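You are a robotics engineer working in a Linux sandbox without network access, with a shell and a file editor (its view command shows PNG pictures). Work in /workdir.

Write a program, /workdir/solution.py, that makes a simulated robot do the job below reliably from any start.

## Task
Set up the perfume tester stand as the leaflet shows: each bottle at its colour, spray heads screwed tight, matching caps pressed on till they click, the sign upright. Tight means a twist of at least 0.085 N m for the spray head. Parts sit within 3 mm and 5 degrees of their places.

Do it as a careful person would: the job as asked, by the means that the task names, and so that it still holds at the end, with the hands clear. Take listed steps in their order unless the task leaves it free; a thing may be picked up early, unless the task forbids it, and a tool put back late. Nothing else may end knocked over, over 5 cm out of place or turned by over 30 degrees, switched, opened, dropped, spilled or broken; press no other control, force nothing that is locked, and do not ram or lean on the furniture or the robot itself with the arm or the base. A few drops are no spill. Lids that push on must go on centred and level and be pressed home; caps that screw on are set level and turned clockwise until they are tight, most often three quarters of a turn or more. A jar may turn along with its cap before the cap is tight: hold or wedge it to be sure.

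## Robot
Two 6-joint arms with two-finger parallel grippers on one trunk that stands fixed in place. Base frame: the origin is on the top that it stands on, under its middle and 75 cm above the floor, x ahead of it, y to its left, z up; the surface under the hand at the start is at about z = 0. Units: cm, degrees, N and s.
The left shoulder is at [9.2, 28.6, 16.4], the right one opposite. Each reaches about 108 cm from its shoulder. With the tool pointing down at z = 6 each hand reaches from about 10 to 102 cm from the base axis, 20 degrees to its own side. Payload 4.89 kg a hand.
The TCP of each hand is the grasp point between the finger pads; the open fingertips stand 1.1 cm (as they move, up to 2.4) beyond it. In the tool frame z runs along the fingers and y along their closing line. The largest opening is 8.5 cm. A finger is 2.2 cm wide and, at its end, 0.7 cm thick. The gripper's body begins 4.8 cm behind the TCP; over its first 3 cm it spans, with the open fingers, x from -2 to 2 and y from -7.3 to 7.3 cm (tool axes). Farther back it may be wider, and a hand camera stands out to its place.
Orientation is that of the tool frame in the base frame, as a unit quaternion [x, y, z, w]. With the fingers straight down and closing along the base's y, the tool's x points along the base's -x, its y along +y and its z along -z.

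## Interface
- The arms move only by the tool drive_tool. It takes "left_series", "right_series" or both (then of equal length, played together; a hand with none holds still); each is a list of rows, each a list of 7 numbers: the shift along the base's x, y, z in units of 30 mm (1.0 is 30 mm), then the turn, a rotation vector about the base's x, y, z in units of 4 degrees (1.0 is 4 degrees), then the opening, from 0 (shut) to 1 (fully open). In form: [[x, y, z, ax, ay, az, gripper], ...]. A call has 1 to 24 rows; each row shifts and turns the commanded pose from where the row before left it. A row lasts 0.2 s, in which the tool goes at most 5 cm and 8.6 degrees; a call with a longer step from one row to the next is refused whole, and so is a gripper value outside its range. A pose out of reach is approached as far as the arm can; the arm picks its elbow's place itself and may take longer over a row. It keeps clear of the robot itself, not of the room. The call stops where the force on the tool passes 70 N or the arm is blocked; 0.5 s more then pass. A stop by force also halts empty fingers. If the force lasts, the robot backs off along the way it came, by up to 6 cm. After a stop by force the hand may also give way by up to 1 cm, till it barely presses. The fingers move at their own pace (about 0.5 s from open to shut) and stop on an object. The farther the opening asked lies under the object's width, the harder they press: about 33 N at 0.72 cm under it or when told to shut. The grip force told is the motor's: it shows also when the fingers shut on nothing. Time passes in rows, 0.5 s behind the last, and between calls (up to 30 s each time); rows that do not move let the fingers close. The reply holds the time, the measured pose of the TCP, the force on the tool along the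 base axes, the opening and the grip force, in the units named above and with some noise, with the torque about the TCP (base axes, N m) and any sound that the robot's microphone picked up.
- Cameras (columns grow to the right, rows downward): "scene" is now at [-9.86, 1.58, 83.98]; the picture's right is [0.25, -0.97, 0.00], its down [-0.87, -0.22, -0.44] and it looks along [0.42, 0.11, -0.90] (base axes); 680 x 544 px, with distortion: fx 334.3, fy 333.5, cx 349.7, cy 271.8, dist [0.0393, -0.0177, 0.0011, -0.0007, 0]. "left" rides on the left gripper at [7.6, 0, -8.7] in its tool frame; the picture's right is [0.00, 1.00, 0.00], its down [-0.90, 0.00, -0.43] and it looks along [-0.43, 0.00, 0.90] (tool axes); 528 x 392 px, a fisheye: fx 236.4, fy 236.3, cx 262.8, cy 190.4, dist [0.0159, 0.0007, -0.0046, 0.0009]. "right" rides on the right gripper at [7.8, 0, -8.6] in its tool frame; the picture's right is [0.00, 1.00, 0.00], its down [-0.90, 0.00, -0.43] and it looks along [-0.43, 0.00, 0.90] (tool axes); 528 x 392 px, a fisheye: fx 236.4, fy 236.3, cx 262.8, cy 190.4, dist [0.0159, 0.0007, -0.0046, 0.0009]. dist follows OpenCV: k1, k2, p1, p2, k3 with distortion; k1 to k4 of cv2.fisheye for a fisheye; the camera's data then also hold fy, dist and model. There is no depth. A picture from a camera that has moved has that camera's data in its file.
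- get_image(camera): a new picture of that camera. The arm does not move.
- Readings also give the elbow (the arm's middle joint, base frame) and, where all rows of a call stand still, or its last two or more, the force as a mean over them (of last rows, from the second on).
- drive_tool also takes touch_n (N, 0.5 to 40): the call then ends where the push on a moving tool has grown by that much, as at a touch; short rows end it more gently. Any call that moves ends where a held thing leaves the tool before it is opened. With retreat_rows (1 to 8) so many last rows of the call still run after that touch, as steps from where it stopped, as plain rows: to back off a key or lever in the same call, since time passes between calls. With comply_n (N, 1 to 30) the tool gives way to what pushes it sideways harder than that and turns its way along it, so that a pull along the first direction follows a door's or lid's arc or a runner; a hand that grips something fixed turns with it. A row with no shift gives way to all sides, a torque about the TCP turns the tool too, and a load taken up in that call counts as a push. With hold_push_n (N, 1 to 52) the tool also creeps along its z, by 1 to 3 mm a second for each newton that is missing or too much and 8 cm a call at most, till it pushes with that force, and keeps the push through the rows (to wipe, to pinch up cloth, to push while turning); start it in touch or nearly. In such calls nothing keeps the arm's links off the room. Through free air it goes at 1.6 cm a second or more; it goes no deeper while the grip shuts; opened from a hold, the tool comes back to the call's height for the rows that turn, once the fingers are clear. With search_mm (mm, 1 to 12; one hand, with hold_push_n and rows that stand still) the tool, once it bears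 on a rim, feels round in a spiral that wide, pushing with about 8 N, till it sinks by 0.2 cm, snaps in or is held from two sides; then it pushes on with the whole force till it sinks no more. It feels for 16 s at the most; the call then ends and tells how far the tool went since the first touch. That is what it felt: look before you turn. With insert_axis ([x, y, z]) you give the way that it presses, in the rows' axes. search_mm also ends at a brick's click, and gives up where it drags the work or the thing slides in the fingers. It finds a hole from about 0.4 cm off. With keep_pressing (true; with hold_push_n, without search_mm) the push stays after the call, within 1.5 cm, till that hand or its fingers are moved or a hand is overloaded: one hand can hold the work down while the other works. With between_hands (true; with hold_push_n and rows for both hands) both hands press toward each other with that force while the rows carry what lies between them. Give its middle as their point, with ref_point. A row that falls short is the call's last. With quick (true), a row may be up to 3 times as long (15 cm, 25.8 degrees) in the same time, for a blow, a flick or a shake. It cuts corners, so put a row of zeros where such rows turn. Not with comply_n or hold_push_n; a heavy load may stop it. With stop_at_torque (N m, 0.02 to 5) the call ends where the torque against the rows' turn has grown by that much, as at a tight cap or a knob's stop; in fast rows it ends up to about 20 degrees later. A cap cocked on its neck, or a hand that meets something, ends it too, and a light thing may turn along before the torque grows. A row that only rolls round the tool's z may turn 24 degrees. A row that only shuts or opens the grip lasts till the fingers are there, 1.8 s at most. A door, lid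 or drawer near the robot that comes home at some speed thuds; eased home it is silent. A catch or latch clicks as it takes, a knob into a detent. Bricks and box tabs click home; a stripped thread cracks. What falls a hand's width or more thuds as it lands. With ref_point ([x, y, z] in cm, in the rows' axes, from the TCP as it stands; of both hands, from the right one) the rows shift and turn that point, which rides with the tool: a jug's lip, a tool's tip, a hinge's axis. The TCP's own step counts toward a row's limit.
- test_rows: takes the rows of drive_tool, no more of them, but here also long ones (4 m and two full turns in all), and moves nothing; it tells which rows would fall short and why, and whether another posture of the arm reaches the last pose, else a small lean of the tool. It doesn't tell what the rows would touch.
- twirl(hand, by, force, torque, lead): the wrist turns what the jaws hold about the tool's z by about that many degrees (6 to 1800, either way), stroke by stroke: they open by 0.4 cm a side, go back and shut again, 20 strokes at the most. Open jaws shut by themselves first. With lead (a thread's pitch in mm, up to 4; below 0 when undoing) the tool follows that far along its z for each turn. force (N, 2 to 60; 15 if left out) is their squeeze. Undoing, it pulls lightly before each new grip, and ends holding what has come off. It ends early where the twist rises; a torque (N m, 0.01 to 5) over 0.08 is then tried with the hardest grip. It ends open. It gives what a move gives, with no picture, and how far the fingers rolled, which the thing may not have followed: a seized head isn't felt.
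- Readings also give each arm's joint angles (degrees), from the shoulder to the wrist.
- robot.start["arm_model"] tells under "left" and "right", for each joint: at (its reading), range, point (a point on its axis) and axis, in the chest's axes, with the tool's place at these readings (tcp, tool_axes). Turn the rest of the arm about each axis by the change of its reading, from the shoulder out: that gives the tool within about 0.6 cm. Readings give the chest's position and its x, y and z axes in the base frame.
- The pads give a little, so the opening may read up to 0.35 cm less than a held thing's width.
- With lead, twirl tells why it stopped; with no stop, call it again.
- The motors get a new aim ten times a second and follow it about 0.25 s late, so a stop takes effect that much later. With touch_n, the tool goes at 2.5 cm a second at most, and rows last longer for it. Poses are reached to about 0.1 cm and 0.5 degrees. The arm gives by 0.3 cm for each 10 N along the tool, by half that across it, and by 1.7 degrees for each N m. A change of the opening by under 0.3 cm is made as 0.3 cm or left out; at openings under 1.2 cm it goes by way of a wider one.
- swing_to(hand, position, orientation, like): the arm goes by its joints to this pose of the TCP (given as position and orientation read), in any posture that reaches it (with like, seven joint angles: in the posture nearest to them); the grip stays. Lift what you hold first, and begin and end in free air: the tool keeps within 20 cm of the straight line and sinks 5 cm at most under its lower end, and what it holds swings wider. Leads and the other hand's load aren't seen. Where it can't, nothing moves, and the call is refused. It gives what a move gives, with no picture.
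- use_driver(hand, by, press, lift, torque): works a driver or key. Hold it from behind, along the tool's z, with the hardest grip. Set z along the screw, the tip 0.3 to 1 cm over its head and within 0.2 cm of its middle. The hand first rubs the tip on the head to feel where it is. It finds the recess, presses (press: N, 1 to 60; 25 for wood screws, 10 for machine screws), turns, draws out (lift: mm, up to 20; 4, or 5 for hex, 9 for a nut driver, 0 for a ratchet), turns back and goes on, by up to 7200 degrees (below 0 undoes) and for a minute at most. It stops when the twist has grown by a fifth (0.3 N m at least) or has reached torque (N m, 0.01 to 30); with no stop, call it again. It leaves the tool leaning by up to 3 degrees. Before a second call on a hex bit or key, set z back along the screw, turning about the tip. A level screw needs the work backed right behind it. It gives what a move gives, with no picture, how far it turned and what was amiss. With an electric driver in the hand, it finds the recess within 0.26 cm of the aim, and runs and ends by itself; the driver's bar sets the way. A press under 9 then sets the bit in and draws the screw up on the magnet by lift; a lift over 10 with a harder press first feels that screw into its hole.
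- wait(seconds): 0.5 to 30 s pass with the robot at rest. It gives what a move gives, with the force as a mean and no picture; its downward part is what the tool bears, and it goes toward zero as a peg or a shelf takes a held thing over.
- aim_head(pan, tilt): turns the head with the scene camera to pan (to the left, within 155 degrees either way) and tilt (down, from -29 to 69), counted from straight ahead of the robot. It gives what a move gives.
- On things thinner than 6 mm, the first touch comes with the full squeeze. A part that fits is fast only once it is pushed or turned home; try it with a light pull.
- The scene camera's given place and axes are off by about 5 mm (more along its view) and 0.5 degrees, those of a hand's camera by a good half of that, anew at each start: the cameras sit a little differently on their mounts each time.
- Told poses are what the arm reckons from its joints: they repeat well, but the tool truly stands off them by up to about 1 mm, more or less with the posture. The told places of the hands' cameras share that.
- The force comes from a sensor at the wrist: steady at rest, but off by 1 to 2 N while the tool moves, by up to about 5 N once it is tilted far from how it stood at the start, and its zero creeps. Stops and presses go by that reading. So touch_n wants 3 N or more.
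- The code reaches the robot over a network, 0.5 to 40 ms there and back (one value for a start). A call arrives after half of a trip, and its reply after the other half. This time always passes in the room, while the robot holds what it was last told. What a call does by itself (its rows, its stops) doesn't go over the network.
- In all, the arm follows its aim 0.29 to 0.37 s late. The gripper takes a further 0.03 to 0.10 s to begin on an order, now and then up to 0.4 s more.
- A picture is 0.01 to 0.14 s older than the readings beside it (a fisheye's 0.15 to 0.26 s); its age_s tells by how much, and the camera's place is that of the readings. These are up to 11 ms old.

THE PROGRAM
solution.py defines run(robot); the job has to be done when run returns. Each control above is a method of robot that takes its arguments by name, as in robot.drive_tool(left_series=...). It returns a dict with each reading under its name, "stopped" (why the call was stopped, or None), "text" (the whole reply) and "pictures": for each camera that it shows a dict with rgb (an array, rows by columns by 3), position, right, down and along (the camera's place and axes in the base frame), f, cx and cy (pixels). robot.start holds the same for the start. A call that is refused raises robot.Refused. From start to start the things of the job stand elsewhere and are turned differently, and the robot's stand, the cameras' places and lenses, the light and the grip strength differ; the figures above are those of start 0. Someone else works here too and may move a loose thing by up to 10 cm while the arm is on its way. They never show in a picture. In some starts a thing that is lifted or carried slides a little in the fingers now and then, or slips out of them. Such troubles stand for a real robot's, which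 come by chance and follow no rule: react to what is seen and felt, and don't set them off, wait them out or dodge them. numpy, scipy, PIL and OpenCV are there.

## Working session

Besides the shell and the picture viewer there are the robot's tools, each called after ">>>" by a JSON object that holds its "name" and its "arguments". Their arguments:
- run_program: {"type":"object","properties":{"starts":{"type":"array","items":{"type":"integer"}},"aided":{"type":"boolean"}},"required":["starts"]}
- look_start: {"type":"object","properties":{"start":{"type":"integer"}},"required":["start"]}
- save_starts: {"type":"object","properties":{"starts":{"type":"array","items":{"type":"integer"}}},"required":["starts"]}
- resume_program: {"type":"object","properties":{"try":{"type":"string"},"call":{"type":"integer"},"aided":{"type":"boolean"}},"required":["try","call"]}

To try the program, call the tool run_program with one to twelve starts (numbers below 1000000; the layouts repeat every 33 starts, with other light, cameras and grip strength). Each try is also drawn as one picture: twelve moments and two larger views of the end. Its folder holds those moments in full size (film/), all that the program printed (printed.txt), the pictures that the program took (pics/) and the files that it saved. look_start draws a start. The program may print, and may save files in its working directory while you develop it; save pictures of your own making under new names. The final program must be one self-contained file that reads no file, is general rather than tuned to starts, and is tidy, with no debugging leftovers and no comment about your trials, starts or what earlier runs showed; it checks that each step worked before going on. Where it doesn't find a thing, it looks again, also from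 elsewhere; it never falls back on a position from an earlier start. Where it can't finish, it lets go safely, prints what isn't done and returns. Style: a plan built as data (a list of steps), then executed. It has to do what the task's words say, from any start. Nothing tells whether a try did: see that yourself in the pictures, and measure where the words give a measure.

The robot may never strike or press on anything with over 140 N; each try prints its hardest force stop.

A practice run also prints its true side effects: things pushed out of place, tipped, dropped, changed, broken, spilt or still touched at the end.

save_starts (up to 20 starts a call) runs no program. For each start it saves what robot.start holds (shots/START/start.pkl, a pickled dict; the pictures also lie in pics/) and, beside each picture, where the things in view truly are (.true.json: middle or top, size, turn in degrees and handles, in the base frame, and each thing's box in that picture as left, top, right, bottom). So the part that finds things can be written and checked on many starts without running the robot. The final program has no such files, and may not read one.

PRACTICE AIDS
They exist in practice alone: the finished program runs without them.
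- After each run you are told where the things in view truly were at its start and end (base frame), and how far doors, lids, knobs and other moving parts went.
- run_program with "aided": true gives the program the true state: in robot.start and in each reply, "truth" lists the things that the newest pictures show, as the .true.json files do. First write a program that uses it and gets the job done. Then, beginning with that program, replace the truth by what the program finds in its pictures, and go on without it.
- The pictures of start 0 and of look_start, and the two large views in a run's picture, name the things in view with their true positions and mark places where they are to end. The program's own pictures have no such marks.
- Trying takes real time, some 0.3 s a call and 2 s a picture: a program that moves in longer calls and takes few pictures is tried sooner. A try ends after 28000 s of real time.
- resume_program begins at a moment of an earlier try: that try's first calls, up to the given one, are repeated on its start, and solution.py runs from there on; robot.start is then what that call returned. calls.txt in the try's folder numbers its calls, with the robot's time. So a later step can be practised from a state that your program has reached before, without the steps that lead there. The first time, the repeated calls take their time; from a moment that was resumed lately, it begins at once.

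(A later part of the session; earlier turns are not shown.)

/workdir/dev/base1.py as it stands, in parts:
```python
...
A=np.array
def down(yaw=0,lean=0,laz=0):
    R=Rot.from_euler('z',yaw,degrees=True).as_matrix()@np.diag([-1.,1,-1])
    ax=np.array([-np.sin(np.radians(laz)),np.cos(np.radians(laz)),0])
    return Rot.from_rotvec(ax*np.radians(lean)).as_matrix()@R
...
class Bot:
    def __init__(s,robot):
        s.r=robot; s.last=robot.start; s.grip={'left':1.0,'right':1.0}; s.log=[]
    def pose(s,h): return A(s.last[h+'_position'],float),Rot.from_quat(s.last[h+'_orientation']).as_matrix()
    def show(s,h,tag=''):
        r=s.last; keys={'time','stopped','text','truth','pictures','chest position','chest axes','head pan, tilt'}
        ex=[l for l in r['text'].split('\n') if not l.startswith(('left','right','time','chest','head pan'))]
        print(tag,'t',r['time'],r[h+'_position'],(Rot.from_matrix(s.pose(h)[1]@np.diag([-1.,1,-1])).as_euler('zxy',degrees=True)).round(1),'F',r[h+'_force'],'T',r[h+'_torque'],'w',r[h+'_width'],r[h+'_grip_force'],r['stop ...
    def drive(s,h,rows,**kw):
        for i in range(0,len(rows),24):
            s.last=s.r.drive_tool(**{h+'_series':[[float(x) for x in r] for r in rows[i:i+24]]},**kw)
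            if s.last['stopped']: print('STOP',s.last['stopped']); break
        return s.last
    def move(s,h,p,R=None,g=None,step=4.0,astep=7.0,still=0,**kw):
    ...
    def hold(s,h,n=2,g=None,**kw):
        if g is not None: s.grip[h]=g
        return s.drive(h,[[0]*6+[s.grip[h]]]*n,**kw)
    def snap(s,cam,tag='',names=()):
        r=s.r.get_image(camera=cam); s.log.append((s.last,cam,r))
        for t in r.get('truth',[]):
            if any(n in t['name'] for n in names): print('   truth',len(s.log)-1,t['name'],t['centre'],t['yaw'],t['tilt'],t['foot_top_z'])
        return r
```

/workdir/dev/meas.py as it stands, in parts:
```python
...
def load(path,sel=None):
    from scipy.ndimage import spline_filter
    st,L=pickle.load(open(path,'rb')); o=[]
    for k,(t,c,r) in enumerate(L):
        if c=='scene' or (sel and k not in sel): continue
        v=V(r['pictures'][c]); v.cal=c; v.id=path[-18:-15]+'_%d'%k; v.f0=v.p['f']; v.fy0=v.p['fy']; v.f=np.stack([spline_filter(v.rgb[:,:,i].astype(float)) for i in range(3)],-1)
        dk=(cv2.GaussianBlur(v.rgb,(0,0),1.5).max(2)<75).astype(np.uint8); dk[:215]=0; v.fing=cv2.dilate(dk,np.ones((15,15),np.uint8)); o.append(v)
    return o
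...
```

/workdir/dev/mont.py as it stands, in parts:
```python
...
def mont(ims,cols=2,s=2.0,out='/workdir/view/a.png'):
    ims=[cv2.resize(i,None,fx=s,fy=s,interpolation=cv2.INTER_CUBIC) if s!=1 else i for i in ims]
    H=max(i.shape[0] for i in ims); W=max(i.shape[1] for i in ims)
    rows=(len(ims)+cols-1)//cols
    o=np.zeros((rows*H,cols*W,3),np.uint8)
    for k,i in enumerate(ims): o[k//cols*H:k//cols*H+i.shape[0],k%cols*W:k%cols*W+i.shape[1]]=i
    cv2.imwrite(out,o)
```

View /workdir/view/b.png

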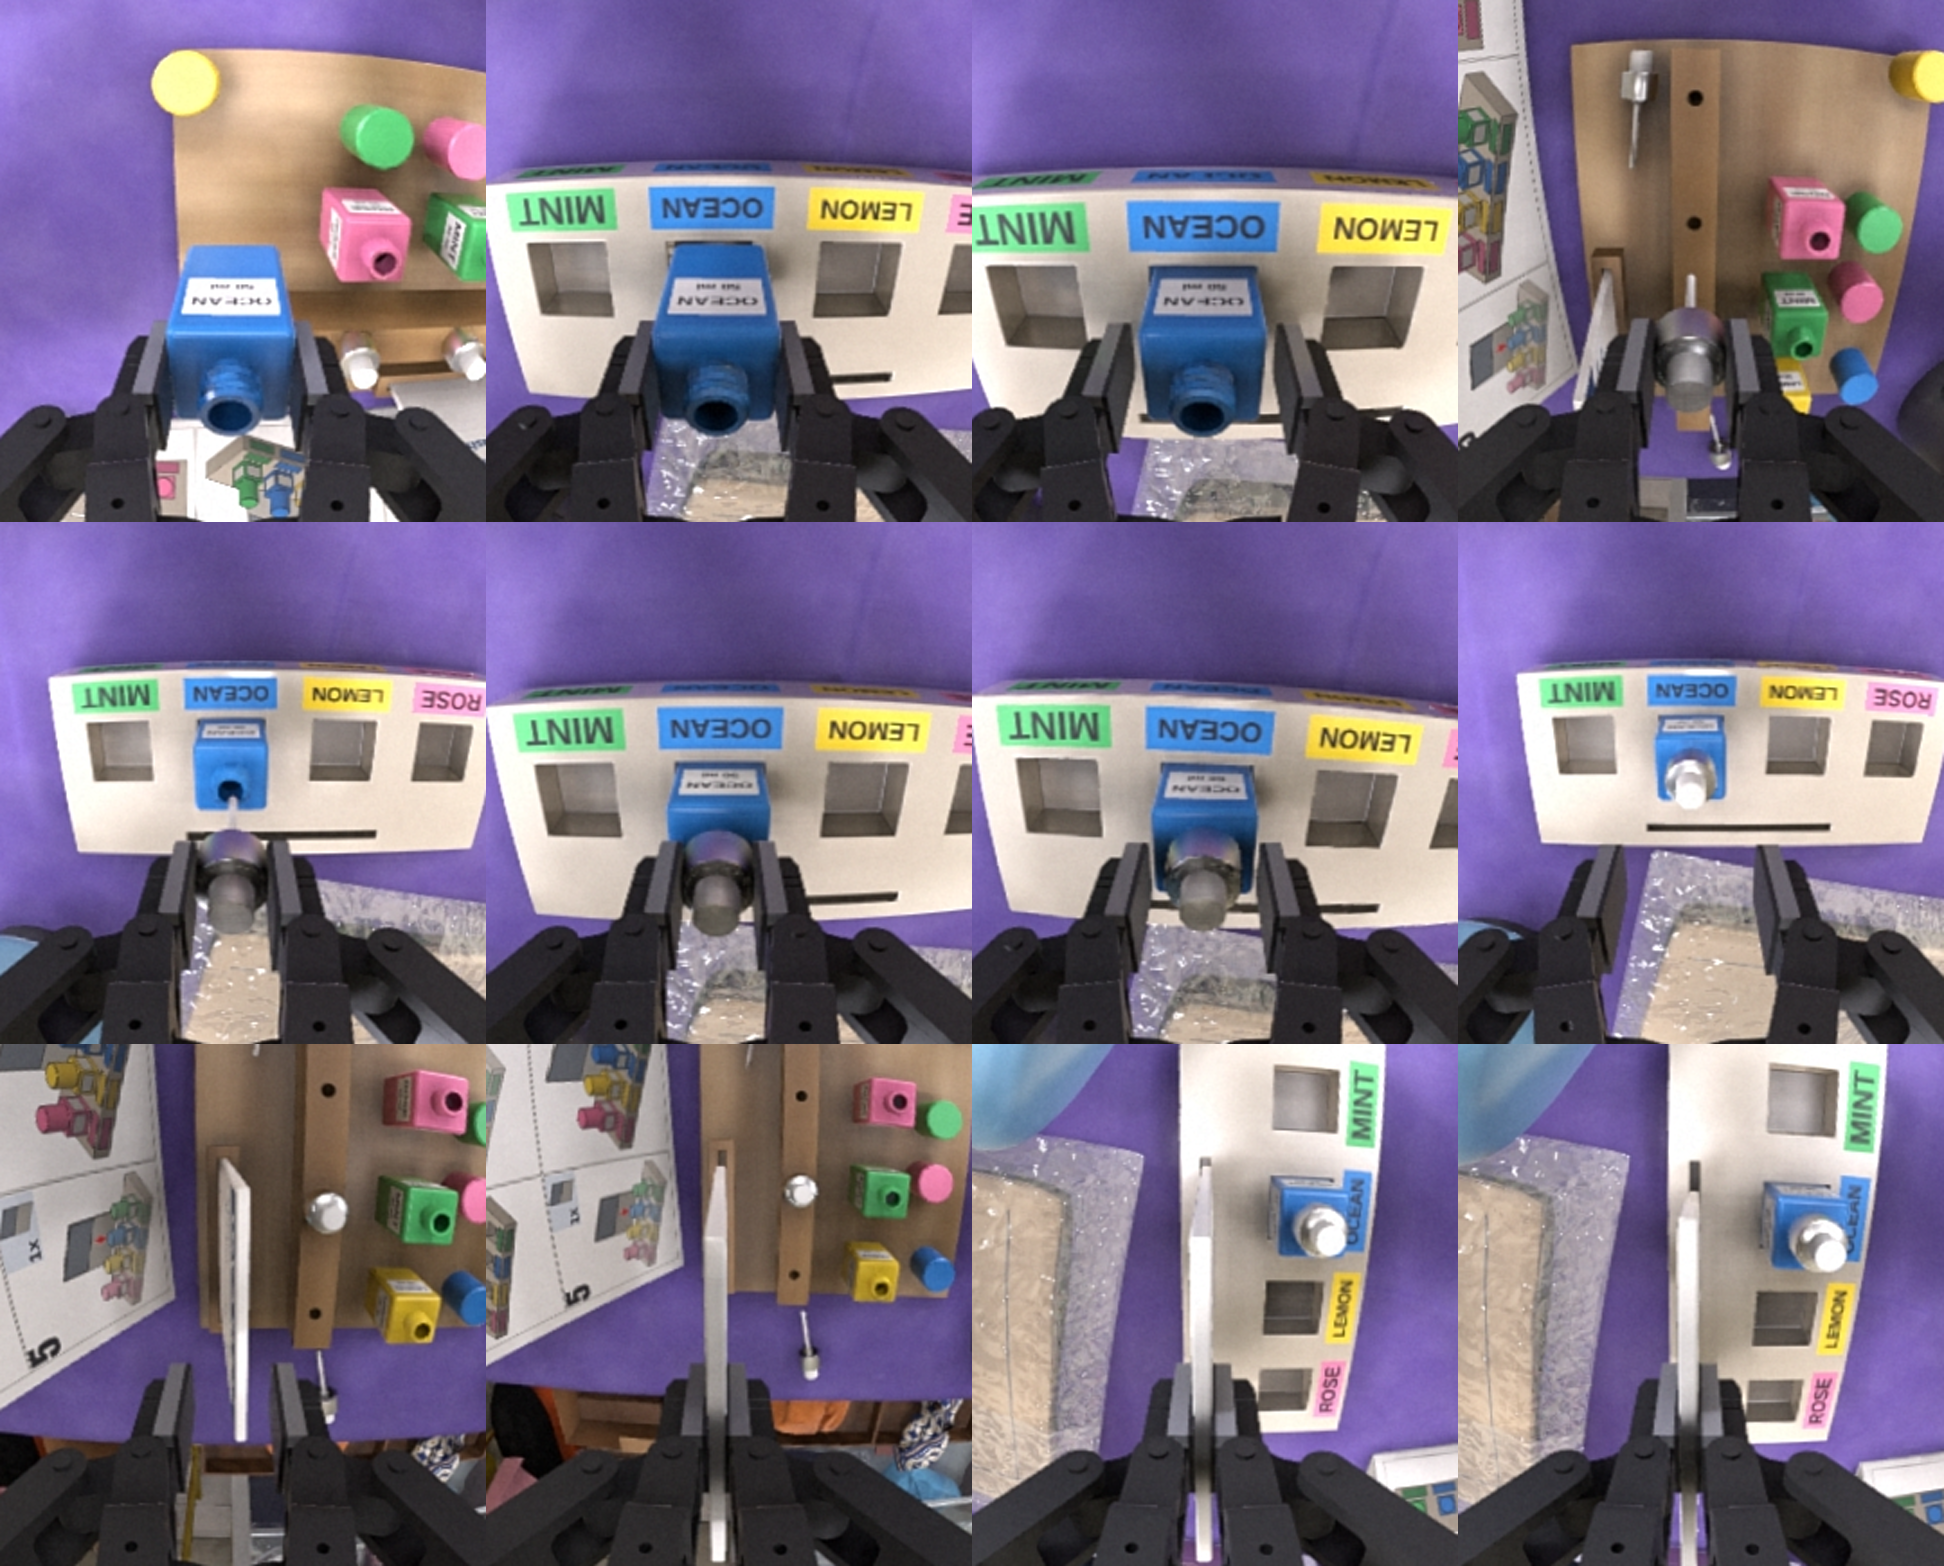

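```bash
cd /workdir; sed -n 52,64p runs/005_start0/calls.txt; cat dev/base1.py | sed "s/        ex=\[l for l in r\['text'\].split('\\\\n') if not l.startswith(('left','right','time','chest','head pan'))\]/        ex=[l[:110] for l in r['text'].split('\\\\n') if not l.startswith(('left','right','time','chest','head pan'))]/; s/r\['stopped'\],ex,/ex,'wall',round(time.time()-s.t0),/; s/s.log=\[\]/s.log=[]; s.t0=time.time()/; s/print('STOP',s.last\['stopped'\]); //" > dev/base2.py; cat dev/base2.py > solution.py; cat >> solution.py <<'E'
def run(robot):
  try: go(robot)
  finally: pickle.dump((robot.start,b.log,T),open('log.pkl','wb'))
T=[]
def go(robot):
    global b
    b=Bot(robot); h='left'; S=lambda t:b.show(h,t); S('start'); b.grip[h]=0.5
    yaw=-179.4; Rs=Rot.from_euler('z',yaw,degrees=True).as_matrix(); c=A([27.582,-17.653,0])
    pk=A([24.32,-16.48,0]); R=down(yaw+90)
    # torque check
    b.move(h,pk+[0,0,10.3],R,0.45,still=2); b.hold(h,1,0.0); b.hold(h,4); S('grip')
    for k in range(4):
        b.drive(h,[[0,0,0,0,0,-0.1,0]]*2+[[0]*7]*3); S('turn')
        if abs(b.last[h+'_torque'][2])>0.14: break
    b.hold(h,1,0.45); b.move(h,pk+[0,0,18],R,still=2); b.snap(h,names=['tester stand'])
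    # cap
    b.move(h,[22.69,21.04,18],down(-90),0.55); b.move(h,[22.69,21.04,8.5],down(-90),still=2); S('pre'); b.snap(h)
    b.move(h,[22.69,21.04,4.8],down(-90),touch_n=5); S('down'); b.hold(h,1,0.0); S('shut')
    b.move(h,[22.69,21.04,18],down(-90),still=2); S('lift'); b.snap(h,names=['green tester cap'])
    b.move(h,pk+[0,0,18],R); b.move(h,pk+[0,0,15],R,still=2); S('over'); b.snap(h)
    b.move(h,pk+[0.15,0,11],R,step=0.3,touch_n=4); S('touch'); b.snap(h,names=['green tester cap'])
    for f in (8,15,25,35,45):
        b.hold(h,5,hold_push_n=f); S('push%d'%f); b.snap(h,names=['green tester cap'])
    b.move(h,b.pose(h)[0]+[0,0,0.5],step=0.1,touch_n=3); S('pull'); b.hold(h,3); S('rest')
    b.hold(h,1,0.6); b.move(h,pk+[0,0,20],R,still=2); b.snap(h,names=['green tester cap'])
    # end pinch of the head behind the rack
    ax=A([np.sin(np.radians(-6.4)),-np.cos(np.radians(-6.4)),0]); m=A([38.983,17.803,1.98])+ax*6.09; Rp=down(-6.4)
    b.move(h,m+[0,0,18],Rp,4.2/8.5); b.move(h,m+[0,0,6],Rp,still=2); b.snap(h)
    b.move(h,m+[0,0,0.3+2.38],Rp,touch_n=4); S('down'); b.hold(h,1,0.0); S('shut'); b.snap(h,names=['spray'])
    b.move(h,m+[0,0,14],Rp,still=2); S('lift'); b.snap(h,names=['spray'])
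    q=A([32,0,1.18]); Rp=down(-6.4+6.4); b.move(h,q+[0,0,14],Rp); b.move(h,q+[0,0,3.5],Rp); b.move(h,q+[0,0,2.5],Rp,step=0.3,touch_n=3); S('lay'); b.hold(h,1,4.2/8.5); b.snap(h,names=['spray'])
    b.move(h,q+[0,0,14],Rp,still=2); r=b.snap(h,names=['spray'])
    t=min((t for t in r['truth'] if t['name']=='spray head'),key=lambda t:abs(t['centre'][1]-2)); a=np.radians(t['yaw']); ax=A([np.sin(a),-np.cos(a),0])
    col=A(t['centre'])+[0.08,-0.08,0]+ax*1.75; col[2]=1.18; az=np.degrees(np.arctan2(ax[1],ax[0])); Rl=down(az,45,az)
    tcp=col-Rl[:,2]*(2.42-0.45)+[0,0,0.1]; b.move(h,tcp-Rl[:,2]*4+[0,0,6],Rl,3.6/8.5); b.move(h,tcp-Rl[:,2]*4,Rl,still=2); S('pre'); b.snap(h)
    b.move(h,tcp,Rl,touch_n=4); S('down'); b.hold(h,1,0.0); S('shut'); b.snap(h,names=['spray'])
    b.move(h,tcp+[0,0,16],Rl,still=2); b.snap(h,names=['spray'])
    b.move(h,tcp+[0,0,16],down(az,-45,az),still=2); S('upright'); b.snap(h,names=['spray'])
    b.move(h,tcp+[0,0,16],Rl); b.move(h,tcp+[0,0,1],Rl); b.move(h,tcp,Rl,touch_n=3); b.hold(h,1,0.45); b.move(h,tcp+[0,0,24],Rl)
    # sign
    b.move(h,[32,20,26],down(90),0.3); b.move(h,[40.2,30.91,22],down(90),0.3,still=2)
    Rg=down(90,3.85,180); top=A([41.136-15*0.0671,30.912,15.77])
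    b.move(h,top-Rg[:,2]*4,Rg); b.move(h,top+Rg[:,2]*0.6,Rg,touch_n=5); S('down'); b.hold(h,1,0.0); S('shut')
    b.move(h,top-Rg[:,2]*8,Rg,still=2); S('lift'); b.snap(h,names=['sign'])
    sl=c+Rs@A([0,4.4,3.6]); R=down(yaw+180); u=R[:,0]; Rt=Rot.from_rotvec(R[:,1]*np.radians(-3)).as_matrix()@R
    ct=A([6,0,14.45]); corner=sl+u*5.7
    print('tilt',(Rt@ct)[2],(Rt@(ct*[-1,1,1]))[2])
    b.move(h,[30,0,28],down(45)); b.move(h,corner+[0,0,8]-Rt@ct,Rt); b.move(h,corner+[0,0,0.6]-Rt@ct,Rt,still=2); S('over'); b.snap(h,names=['sign'])
    b.move(h,corner+[0,0,-0.4]-Rt@ct,Rt,step=0.2,touch_n=3); S('touch'); b.snap(h,names=['sign'])
    if b.last['stopped']:
        b.hold(h,3,hold_push_n=4,search_mm=3); S('search'); b.snap(h,names=['sign'])
    b.move(h,b.pose(h)[0]+u*0.5,step=0.1,still=2); S('slide'); b.snap(h,names=['sign'])
    p,Q=b.pose(h); corner=p+Q@ct
    b.move(h,corner-u*0.1-R@ct,R,step=0.2,touch_n=4); S('level'); b.snap(h,names=['sign'])
    b.move(h,b.pose(h)[0]-[0,0,3],None,step=0.3,touch_n=6); S('bottom'); b.snap(h,names=['sign'])
    b.hold(h,1,0.3); b.move(h,sl+[0,0,22],R,still=2); b.snap(h,names=['sign','tester stand'])
    # reach
    b.move(h,[34,24,28],down(0)); p0,R0=b.pose(h); rng=np.random.default_rng(0)
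    for k in range(160):
        a=np.radians(rng.uniform(-70,10)); p=A([6,42,0])+rng.uniform(15,34)*A([np.cos(a),np.sin(a),0]); p[2]=rng.uniform(4,18)
        Q=down(rng.uniform(-110,110),rng.choice([0,0,15,30,45]),rng.uniform(0,360))
        d=p-p0; rv=Rot.from_matrix(Q@R0.T).as_rotvec(degrees=True)
        try: T.append((p,Q,robot.test_rows(left_series=[[0,0,0]+[float(x) for x in rv/4]+[0.5],[float(x) for x in d/3]+[0,0,0,0.5]])['text']))
        except robot.Refused as e: print(e)
    S('end')
E
```

```text
52 153.8 s drive_tool
53 153.8 s get_image
54 159.0 s drive_tool
55 159.8 s drive_tool
56 159.8 s get_image
57 160.7 s drive_tool
58 162.0 s drive_tool
59 163.0 s drive_tool
60 163.1 s get_image
61 167.9 s drive_tool
62 169.2 s drive_tool
63 169.2 s get_image
64 172.6 s drive_tool
```

>>> {"name": "resume_program", "arguments": {"try": "runs/005_start0", "call": 53, "aided": true}}

```text
start 0: the program ran to its end; ended at 271 s after 249 calls; force stops 0; side effects: none; picture: runs/006_start0/film.png
truly, at the start (base frame, cm): tester stand middle [27.5, -17.6, 1.8], turned -179.0 degrees; pink rose tester middle [28.0, 20.4, 4.6], turned -90.0 degrees; yellow lemon tester middle [28.0, 34.8, 4.6], turned -90.0 degrees; blue ocean tester middle [28.0, 13.2, 4.6], turned -90.0 degrees; green mint tester middle [28.0, 27.6, 4.6], turned -90.0 degrees; scent sign middle [40.5, 31.0, 8.3], turned -90.0 degrees; spray head middle [32.5, 44.0, 1.2], turned -168.0 degrees; pink tester cap middle [22.9, 26.6, 2.7], turned 102.0 degrees; spray head middle [34.8, 27.6, 5.0], turned -90.0 degrees; yellow tester cap middle [20.0, 10.7, 2.7], turned 35.0 degrees; spray head middle [34.8, 20.4, 5.0], turned -90.0 degrees; blue tester cap middle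 [21.3, 34.8, 2.7], turned -90.0 degrees; spray head middle [38.5, 14.1, 2.0], turned -6.0 degrees; green tester cap middle [22.6, 21.1, 2.7], turned 126.0 degrees; perfume bottle trigger middle [66.2, -13.8, 2.9], turned to -0.0 degrees (shut 0.0, open 16.0); perfume spray bottle middle [62.9, -20.7, 2.9], turned 173.0 degrees
truly, at the end (base frame, cm): tester stand middle [27.5, -17.6, 1.8], turned -179.0 degrees; pink rose tester middle [28.3, 20.4, 4.6], turned -91.0 degrees; yellow lemon tester middle [28.0, 34.8, 4.6], turned -90.0 degrees; blue ocean tester middle [24.3, -16.5, 5.0], turned -179.0 degrees; green mint tester middle [28.0, 27.6, 4.6], turned -90.0 degrees; scent sign middle [27.6, -22.0, 9.1], turned -179.0 degrees; spray head middle [32.5, 44.0, 1.2], turned -168.0 degrees; pink tester cap middle [22.9, 26.6, 2.7], turned 102.0 degrees; spray head middle [34.8, 27.6, 5.0], turned -90.0 degrees; yellow tester cap middle [20.0, 10.7, 2.7], turned 35.0 degrees; spray head middle [24.3, -16.5, 6.6], turned 91.0 degrees; blue tester cap middle [21.3, 34.8, 2.7], turned -90.0 degrees; spray head middle [32.1, 2.2, 1.2], turned 0.0 degrees; green tester cap middle [24.6, 14.3, 2.7], turned 125.0 degrees; tester parts board middle [30.5, 24.0, 2.9], turned -90.0 degrees; tester stand leaflet middle [55.6, 15.4, 13.3], turned -87.0 degrees
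truly, parts that move: perfume bottle trigger turns from 0 (shut) to 16 (open) degrees: -0 at the start, -0 to -0 on the way, -0 at the end
truth 17 spray head [24.3, -16.5, 6.6] 91.0 0 [2.8, 10.4]
   truth 17 spray head [31.9, 2.2, 1.2] 0.0 89 [-0.1, 2.4]
   truth 18 spray head [32.5, 44.0, 1.2] -168.0 89 [-0.1, 2.4]
   truth 18 spray head [34.8, 27.6, 5.0] -90.0 0 [1.2, 8.8]
   truth 18 spray head [24.3, -16.5, 6.6] 91.0 0 [2.8, 10.4]
   truth 18 spray head [32.0, 2.2, 17.3] 0.0 90 [16.1, 18.5]
upright t 224.7 [32.01, -1.02, 18.66] [-90.  -45.1   0. ] F [0.4, -0.2, -0.2] T [0.04, 0.03, -0.02] w 2.43 33.0 [] wall 110 []
   truth 19 spray head [32.5, 44.0, 1.2] -168.0 89 [-0.1, 2.4]
   truth 19 spray head [34.8, 27.6, 5.0] -90.0 0 [1.2, 8.8]
   truth 19 spray head [24.3, -16.5, 6.6] 91.0 0 [2.8, 10.4]
   truth 19 spray head [32.1, -2.5, 15.5] 1.0 1 [11.7, 19.3]
down t 246.4 [40.08, 30.9, 15.16] [90.2  0.1 -3.6] F [0.7, -0.8, 0.5] T [0.09, 0.11, 0.01] w 2.51 0.1 [] wall 133 []
shut t 247.5 [40.08, 30.9, 15.18] [90.2  0.1 -3.6] F [0.5, -1.0, 1.0] T [0.27, 0.06, 0.02] w 0.49 29.7 [] wall 134 []
lift t 249.2 [39.67, 30.9, 23.74] [90.2  0.1 -4. ] F [0.4, -0.1, -1.0] T [-0.01, 0.07, 0.0] w 0.49 30.5 [] wall 137 []
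   truth 20 scent sign [40.2, 31.0, 16.9] -90.0 4 [9.4, 24.4]
tilt -14.744212514661253 -14.116181039745927
over t 255.4 [27.17, -22.02, 18.99] [ 0.7  0.4 -3. ] F [1.0, -0.3, 0.2] T [0.03, 0.15, 0.03] w 0.49 30.2 [] wall 146 []
   truth 21 scent sign [27.6, -22.0, 12.1] -179.0 3 [4.3, 19.9]
touch t 257.3 [27.17, -22.08, 17.97] [ 0.7  0.  -3.1] F [0.3, -0.1, -0.4] T [0.2, 0.06, 0.0] w 0.49 30.8 [] wall 149 []
   truth 22 scent sign [27.6, -22.1, 11.1] -179.0 3 [3.3, 18.9]
slide t 259.4 [26.75, -22.1, 17.96] [ 0.7 -0.1 -3. ] F [1.7, -0.1, 0.0] T [0.15, -0.04, 0.02] w 0.49 29.7 [] wall 152 []
   truth 23 scent sign [27.2, -22.1, 11.1] -179.0 3 [3.3, 18.9]
level t 261.0 [27.55, -22.11, 17.66] [0.6 0.1 0.1] F [0.1, 0.3, -0.4] T [0.18, 0.06, 0.05] w 0.49 30.0 [] wall 156 []
   truth 24 scent sign [27.6, -22.1, 10.8] -179.0 0 [3.2, 18.3]
bottom t 263.2 [27.54, -22.1, 16.01] [ 0.5  0.  -0.1] F [0.3, 0.3, 0.9] T [0.21, 0.07, 0.08] w 0.53 30.2 ['stopped in row 8 (left hand): the force on the tool changed by as much as was asked; the commanded pose now li'] wall 160 ['stopped in row 8 (left hand)']
   truth 25 scent sign [27.6, -22.1, 9.1] -179.0 0 [1.6, 16.6]
   truth 26 tester stand [27.5, -17.6, 1.8] -179.0 0 [0.0, 3.6]
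   truth 26 scent sign [27.6, -22.1, 9.1] -179.0 0 [1.6, 16.6]
end t 269.1 [33.91, 24.03, 28.01] [-0.1 -0.3 -0.2] F [0.3, -1.3, 0.2] T [0.18, 0.04, -0.01] w 2.58 0.1 [] wall 181 []
```

```bash
cd /workdir; ls runs; cat runs/006*/printed.txt | grep -v -e '\[32.5, 44.0' -e '\[34.8, 27.6' -e '24.3, -16.5, 6.6' | sed "s/stopped in row/ST/g; s/the force on the tool changed by as much as was asked; the commanded pose now lies//" | cut -c1-260
```

```text
003_start0
004_start0
005_start0
006_start0
start t 153.8 [24.28, -16.45, 17.97] [-89.    0.   -0.2] F [0.7, -0.2, -0.4] T [0.03, 0.09, 0.0] w 4.26 0.0 ['taken'] wall 0 ['taken', 'arm_model']
grip t 157.8 [24.4, -16.5, 10.31] [-89.5  -0.1   0.2] F [0.9, -0.4, 0.5] T [0.08, 0.13, 0.01] w 2.36 32.9 [] wall 5 []
turn t 159.4 [24.39, -16.5, 10.31] [-90.3  -0.1   0.2] F [0.6, -0.1, 0.4] T [0.06, 0.12, 0.04] w 2.36 32.7 [] wall 8 []
turn t 161.1 [24.38, -16.5, 10.31] [-91.1  -0.2   0.3] F [0.5, -0.6, 0.4] T [0.0, 0.15, 0.17] w 2.36 33.3 [] wall 11 []
   truth 0 tester stand [27.5, -17.6, 1.8] -179.0 0 [0.0, 3.6]
pre t 168.0 [22.68, 21.07, 8.51] [-89.8   0.4   0.1] F [1.0, -0.6, 0.4] T [0.09, 0.14, 0.01] w 4.64 0.0 [] wall 18 []
down t 169.9 [22.76, 21.01, 6.18] [-90.4  -0.2  -0.3] F [0.2, -0.8, 1.4] T [0.07, 0.05, 0.01] w 4.64 0.1 ['ST 1 (left hand): the force on the tool changed by as much as was asked; the commanded pose now li'] wall 23 ['ST 1 (left hand)']
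shut t 171.2 [22.66, 21.02, 6.2] [-90.4  -0.1  -0.2] F [1.1, -0.6, 0.3] T [0.07, 0.14, 0.0] w 0.0 26.4 [] wall 25 []
lift t 172.8 [22.68, 21.12, 18.01] [-89.8   0.2   0.1] F [1.0, -0.7, -0.3] T [0.09, 0.14, -0.01] w 0.0 25.8 [] wall 27 []
   truth 2 green tester cap [24.6, 14.3, 2.7] 125.0 0 [0.8, 4.6]
over t 176.8 [24.33, -16.5, 15.04] [-89.    0.2   0.1] F [0.9, -0.6, 0.5] T [0.09, 0.13, 0.03] w 0.0 26.9 [] wall 32 []
touch t 179.4 [24.43, -16.49, 12.82] [-89.4  -0.1   0.1] F [0.8, -0.4, 2.1] T [0.11, 0.14, 0.01] w 0.0 23.2 ['ST 10 (left hand): the force on the tool changed by as much as was asked; the commanded pose now l'] wall 36 ['ST 10 (left hand)']
   truth 4 green tester cap [24.6, 14.3, 2.7] 125.0 0 [0.8, 4.6]
push8 t 181.1 [24.44, -16.51, 12.81] [-89.4  -0.2  -0. ] F [0.3, 0.6, 8.0] T [0.13, 0.14, 0.02] w 0.0 23.2 [] wall 40 []
   truth 5 green tester cap [24.6, 14.3, 2.7] 125.0 0 [0.8, 4.6]
push15 t 182.8 [24.46, -16.54, 12.81] [-89.4  -0.2  -0. ] F [-0.2, 1.9, 14.5] T [0.16, 0.18, 0.01] w 0.0 23.0 [] wall 44 []
   truth 6 green tester cap [24.6, 14.3, 2.7] 125.0 0 [0.8, 4.6]
push25 t 184.4 [24.47, -16.54, 12.8] [-89.4  -0.3  -0. ] F [-1.4, 2.1, 23.3] T [0.23, 0.2, 0.04] w 0.0 22.9 [] wall 48 []
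   truth 7 green tester cap [24.6, 14.3, 2.7] 125.0 0 [0.8, 4.6]
push35 t 186.1 [24.49, -16.56, 12.78] [-89.4  -0.4  -0.1] F [-2.4, 4.9, 34.3] T [0.24, 0.24, 0.07] w 0.0 23.5 [] wall 52 []
   truth 8 green tester cap [24.6, 14.3, 2.7] 125.0 0 [0.8, 4.6]
push45 t 187.8 [24.49, -16.59, 12.77] [-89.2  -0.3  -0.2] F [-2.0, 8.1, 43.3] T [0.34, 0.22, 0.16] w 0.0 22.7 [] wall 56 []
   truth 9 green tester cap [24.6, 14.3, 2.7] 125.0 0 [0.8, 4.6]
pull t 188.8 [24.47, -16.56, 12.82] [-89.2  -0.2  -0.2] F [0.3, 0.3, 2.1] T [0.1, 0.15, 0.02] w 0.0 26.7 ['ST 2 (left hand): the force on the tool changed by as much as was asked; the commanded pose now li'] wall 58 ['ST 2 (left hand)']
rest t 190.1 [24.46, -16.47, 12.82] [-89.2  -0.3  -0.2] F [1.0, -1.1, 0.3] T [0.17, 0.14, 0.01] w 0.0 26.5 [] wall 60 []
   truth 10 green tester cap [24.6, 14.3, 2.7] 125.0 0 [0.8, 4.6]
down t 200.2 [38.31, 11.77, 4.66] [-6.7 -0.  -0.3] F [1.0, -1.0, 0.4] T [0.13, 0.14, 0.02] w 4.22 0.0 [] wall 72 []
shut t 201.3 [38.31, 11.77, 4.66] [-6.7 -0.  -0.3] F [0.6, -0.8, 0.5] T [0.1, 0.09, 0.02] w 3.0 33.0 [] wall 75 []
   truth 12 spray head [38.5, 14.0, 2.0] -7.0 89 [0.7, 3.2]
lift t 203.0 [38.34, 11.75, 15.99] [-6.4 -0.1  0. ] F [0.3, -0.4, -0.6] T [0.06, 0.06, 0.0] w 3.0 32.5 [] wall 80 []
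   truth 13 spray head [38.5, 14.0, 13.3] -6.0 89 [12.0, 14.5]
lay t 207.4 [32.01, -0.1, 3.86] [-0.1  0.1 -0.1] F [1.3, -0.4, 0.7] T [0.04, 0.16, 0.02] w 3.0 33.0 ['ST 4 (left hand): the force on the tool changed by as much as was asked; the commanded pose now li'] wall 89 ['ST 4 (left hand)']
   truth 14 spray head [31.9, 2.2, 1.2] 0.0 89 [-0.1, 2.4]
   truth 15 spray head [31.9, 2.2, 1.2] 0.0 89 [-0.1, 2.4]
pre t 215.3 [31.98, -3.88, 5.57] [-90.4  44.9  -0.3] F [-0.3, -0.7, 0.2] T [-0.05, 0.04, -0.06] w 3.65 0.0 [] wall 97 []
down t 217.6 [31.92, -0.98, 2.64] [-89.7  44.9   0.1] F [-0.4, -1.1, 0.4] T [-0.02, 0.02, -0.07] w 3.65 0.2 [] wall 99 []
shut t 218.7 [31.92, -0.98, 2.64] [-89.7  44.9   0.1] F [-0.3, -1.1, 0.7] T [-0.04, 0.01, -0.06] w 2.43 33.0 [] wall 100 []
   truth 17 spray head [31.9, 2.2, 1.2] 0.0 89 [-0.1, 2.4]
   truth 18 spray head [32.0, 2.2, 17.3] 0.0 90 [16.1, 18.5]
upright t 224.7 [32.01, -1.02, 18.66] [-90.  -45.1   0. ] F [0.4, -0.2, -0.2] T [0.04, 0.03, -0.02] w 2.43 33.0 [] wall 110 []
   truth 19 spray head [32.1, -2.5, 15.5] 1.0 1 [11.7, 19.3]
down t 246.4 [40.08, 30.9, 15.16] [90.2  0.1 -3.6] F [0.7, -0.8, 0.5] T [0.09, 0.11, 0.01] w 2.51 0.1 [] wall 133 []
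shut t 247.5 [40.08, 30.9, 15.18] [90.2  0.1 -3.6] F [0.5, -1.0, 1.0] T [0.27, 0.06, 0.02] w 0.49 29.7 [] wall 134 []
lift t 249.2 [39.67, 30.9, 23.74] [90.2  0.1 -4. ] F [0.4, -0.1, -1.0] T [-0.01, 0.07, 0.0] w 0.49 30.5 [] wall 137 []
   truth 20 scent sign [40.2, 31.0, 16.9] -90.0 4 [9.4, 24.4]
tilt -14.744212514661253 -14.116181039745927
over t 255.4 [27.17, -22.02, 18.99] [ 0.7  0.4 -3. ] F [1.0, -0.3, 0.2] T [0.03, 0.15, 0.03] w 0.49 30.2 [] wall 146 []
   truth 21 scent sign [27.6, -22.0, 12.1] -179.0 3 [4.3, 19.9]
touch t 257.3 [27.17, -22.08, 17.97] [ 0.7  0.  -3.1] F [0.3, -0.1, -0.4] T [0.2, 0.06, 0.0] w 0.49 30.8 [] wall 149 []
   truth 22 scent sign [27.6, -22.1, 11.1] -179.0 3 [3.3, 18.9]
slide t 259.4 [26.75, -22.1, 17.96] [ 0.7 -0.1 -3. ] F [1.7, -0.1, 0.0] T [0.15, -0.04, 0.02] w 0.49 29.7 [] wall 152 []
   truth 23 scent sign [27.2, -22.1, 11.1] -179.0 3 [3.3, 18.9]
level t 261.0 [27.55, -22.11, 17.66] [0.6 0.1 0.1] F [0.1, 0.3, -0.4] T [0.18, 0.06, 0.05] w 0.49 30.0 [] wall 156 []
   truth 24 scent sign [27.6, -22.1, 10.8] -179.0 0 [3.2, 18.3]
bottom t 263.2 [27.54, -22.1, 16.01] [ 0.5  0.  -0.1] F [0.3, 0.3, 0.9] T [0.21, 0.07, 0.08] w 0.53 30.2 ['ST 8 (left hand): the force on the tool changed by as much as was asked; the commanded pose now li'] wall 160 ['ST 8 (left hand)']
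   truth 25 scent sign [27.6, -22.1, 9.1] -179.0 0 [1.6, 16.6]
   truth 26 tester stand [27.5, -17.6, 1.8] -179.0 0 [0.0, 3.6]
   truth 26 scent sign [27.6, -22.1, 9.1] -179.0 0 [1.6, 16.6]
end t 269.1 [33.91, 24.03, 28.01] [-0.1 -0.3 -0.2] F [0.3, -1.3, 0.2] T [0.18, 0.04, -0.01] w 2.58 0.1 [] wall 181 []
```

```bash
cd /workdir; python3 -c "
import sys,re; sys.path.insert(0,'dev')
from cam0 import *; from mont import *
st,L,T=pickle.load(open('runs/006_start0/log.pkl','rb'))
I=[r['pictures'][c]['rgb'][:,:,::-1].copy() for t,c,r in L]
mont([I[k][20:340,110:420] for k in (1,11,12,13,16,17,18,19)],4,1.5,'view/b.png')
from collections import Counter
print(Counter(re.sub(r'[\d.]+','#',t[2]) for t in T).most_common())
print([t[2] for t in T if 'short' in t[2]][:3])
"
```

```text
[('every row is in reach', 112), ("left hand would fall short: row # (row #: the arm would meet the robot's body; short by # cm and # degrees; no clear posture reaches the last pose from here; it does with the tool turned by [#, #, #] degrees about the base axes)", 13), ("left hand would fall short: row # (row #: the arm would meet the robot's body; short by # cm and # degrees; no clear posture reaches the last pose from here; it does with the tool turned by [-#, #, #] degrees about the base axes)", 9), ("left hand would fall short: row # (row #: the arm would meet the robot's body; short by # cm and # degrees; no clear posture reaches the last pose from here; it does with the tool turned by [#, #, -#] degrees about the base axes)", 8), ("left hand would fall short: row # (row #: the arm would meet the robot's body; short by # cm and # degrees; no clear posture reaches the last pose from here)", 6), ("left hand would fall short: row # (row #: the arm would meet the robot's body; short by # cm and #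 degrees; no clear posture reaches the last pose from here; it does with the tool turned by [-#, #, -#] degrees about the base axes)", 6), ("left hand would fall short: row # (row #: the arm would meet the robot's body; short by # cm and # degrees; another posture of the arm reaches the last pose)", 2), ("left hand would fall short: row # (row #: the arm would meet the robot's body; short by # cm and # degrees; no clear posture reaches the last pose from here; it does with the tool turned by [#, -#, #] degrees about the base axes)", 2), ("left hand would fall short: row # (row #: the arm can't take that pose from this posture; short by # cm and # degrees; no clear posture reaches the last pose from here; it does with the tool turned by [#, -#, #] degrees about the base axes)", 1), ("left hand would fall short: row # (row #: the arm would meet the robot's body; short by # cm and # degrees; no clear posture reaches the last pose from here; it does with the tool turned by [-#, -#, #] degrees about the base axes)", 1)]
["left hand would fall short: row 2 (row 2: the arm would meet the robot's body; short by 2.3 cm and 0.0 degrees; no clear posture reaches the last pose from here; it does with the tool turned by [4.0, 14.0, 0.0] degrees about the base axes)", "left hand would fall short: row 2 (row 2: the arm would meet the robot's body; short by 17.2 cm and 0.0 degrees; no clear posture reaches the last pose from here)", "left hand would fall short: row 2 (row 2: the arm would meet the robot's body; short by 5.2 cm and 0.0 degrees; no clear posture reaches the last pose from here; it does with the tool turned by [4.0, 14.0, -3.0] degrees about the base axes)"]
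```

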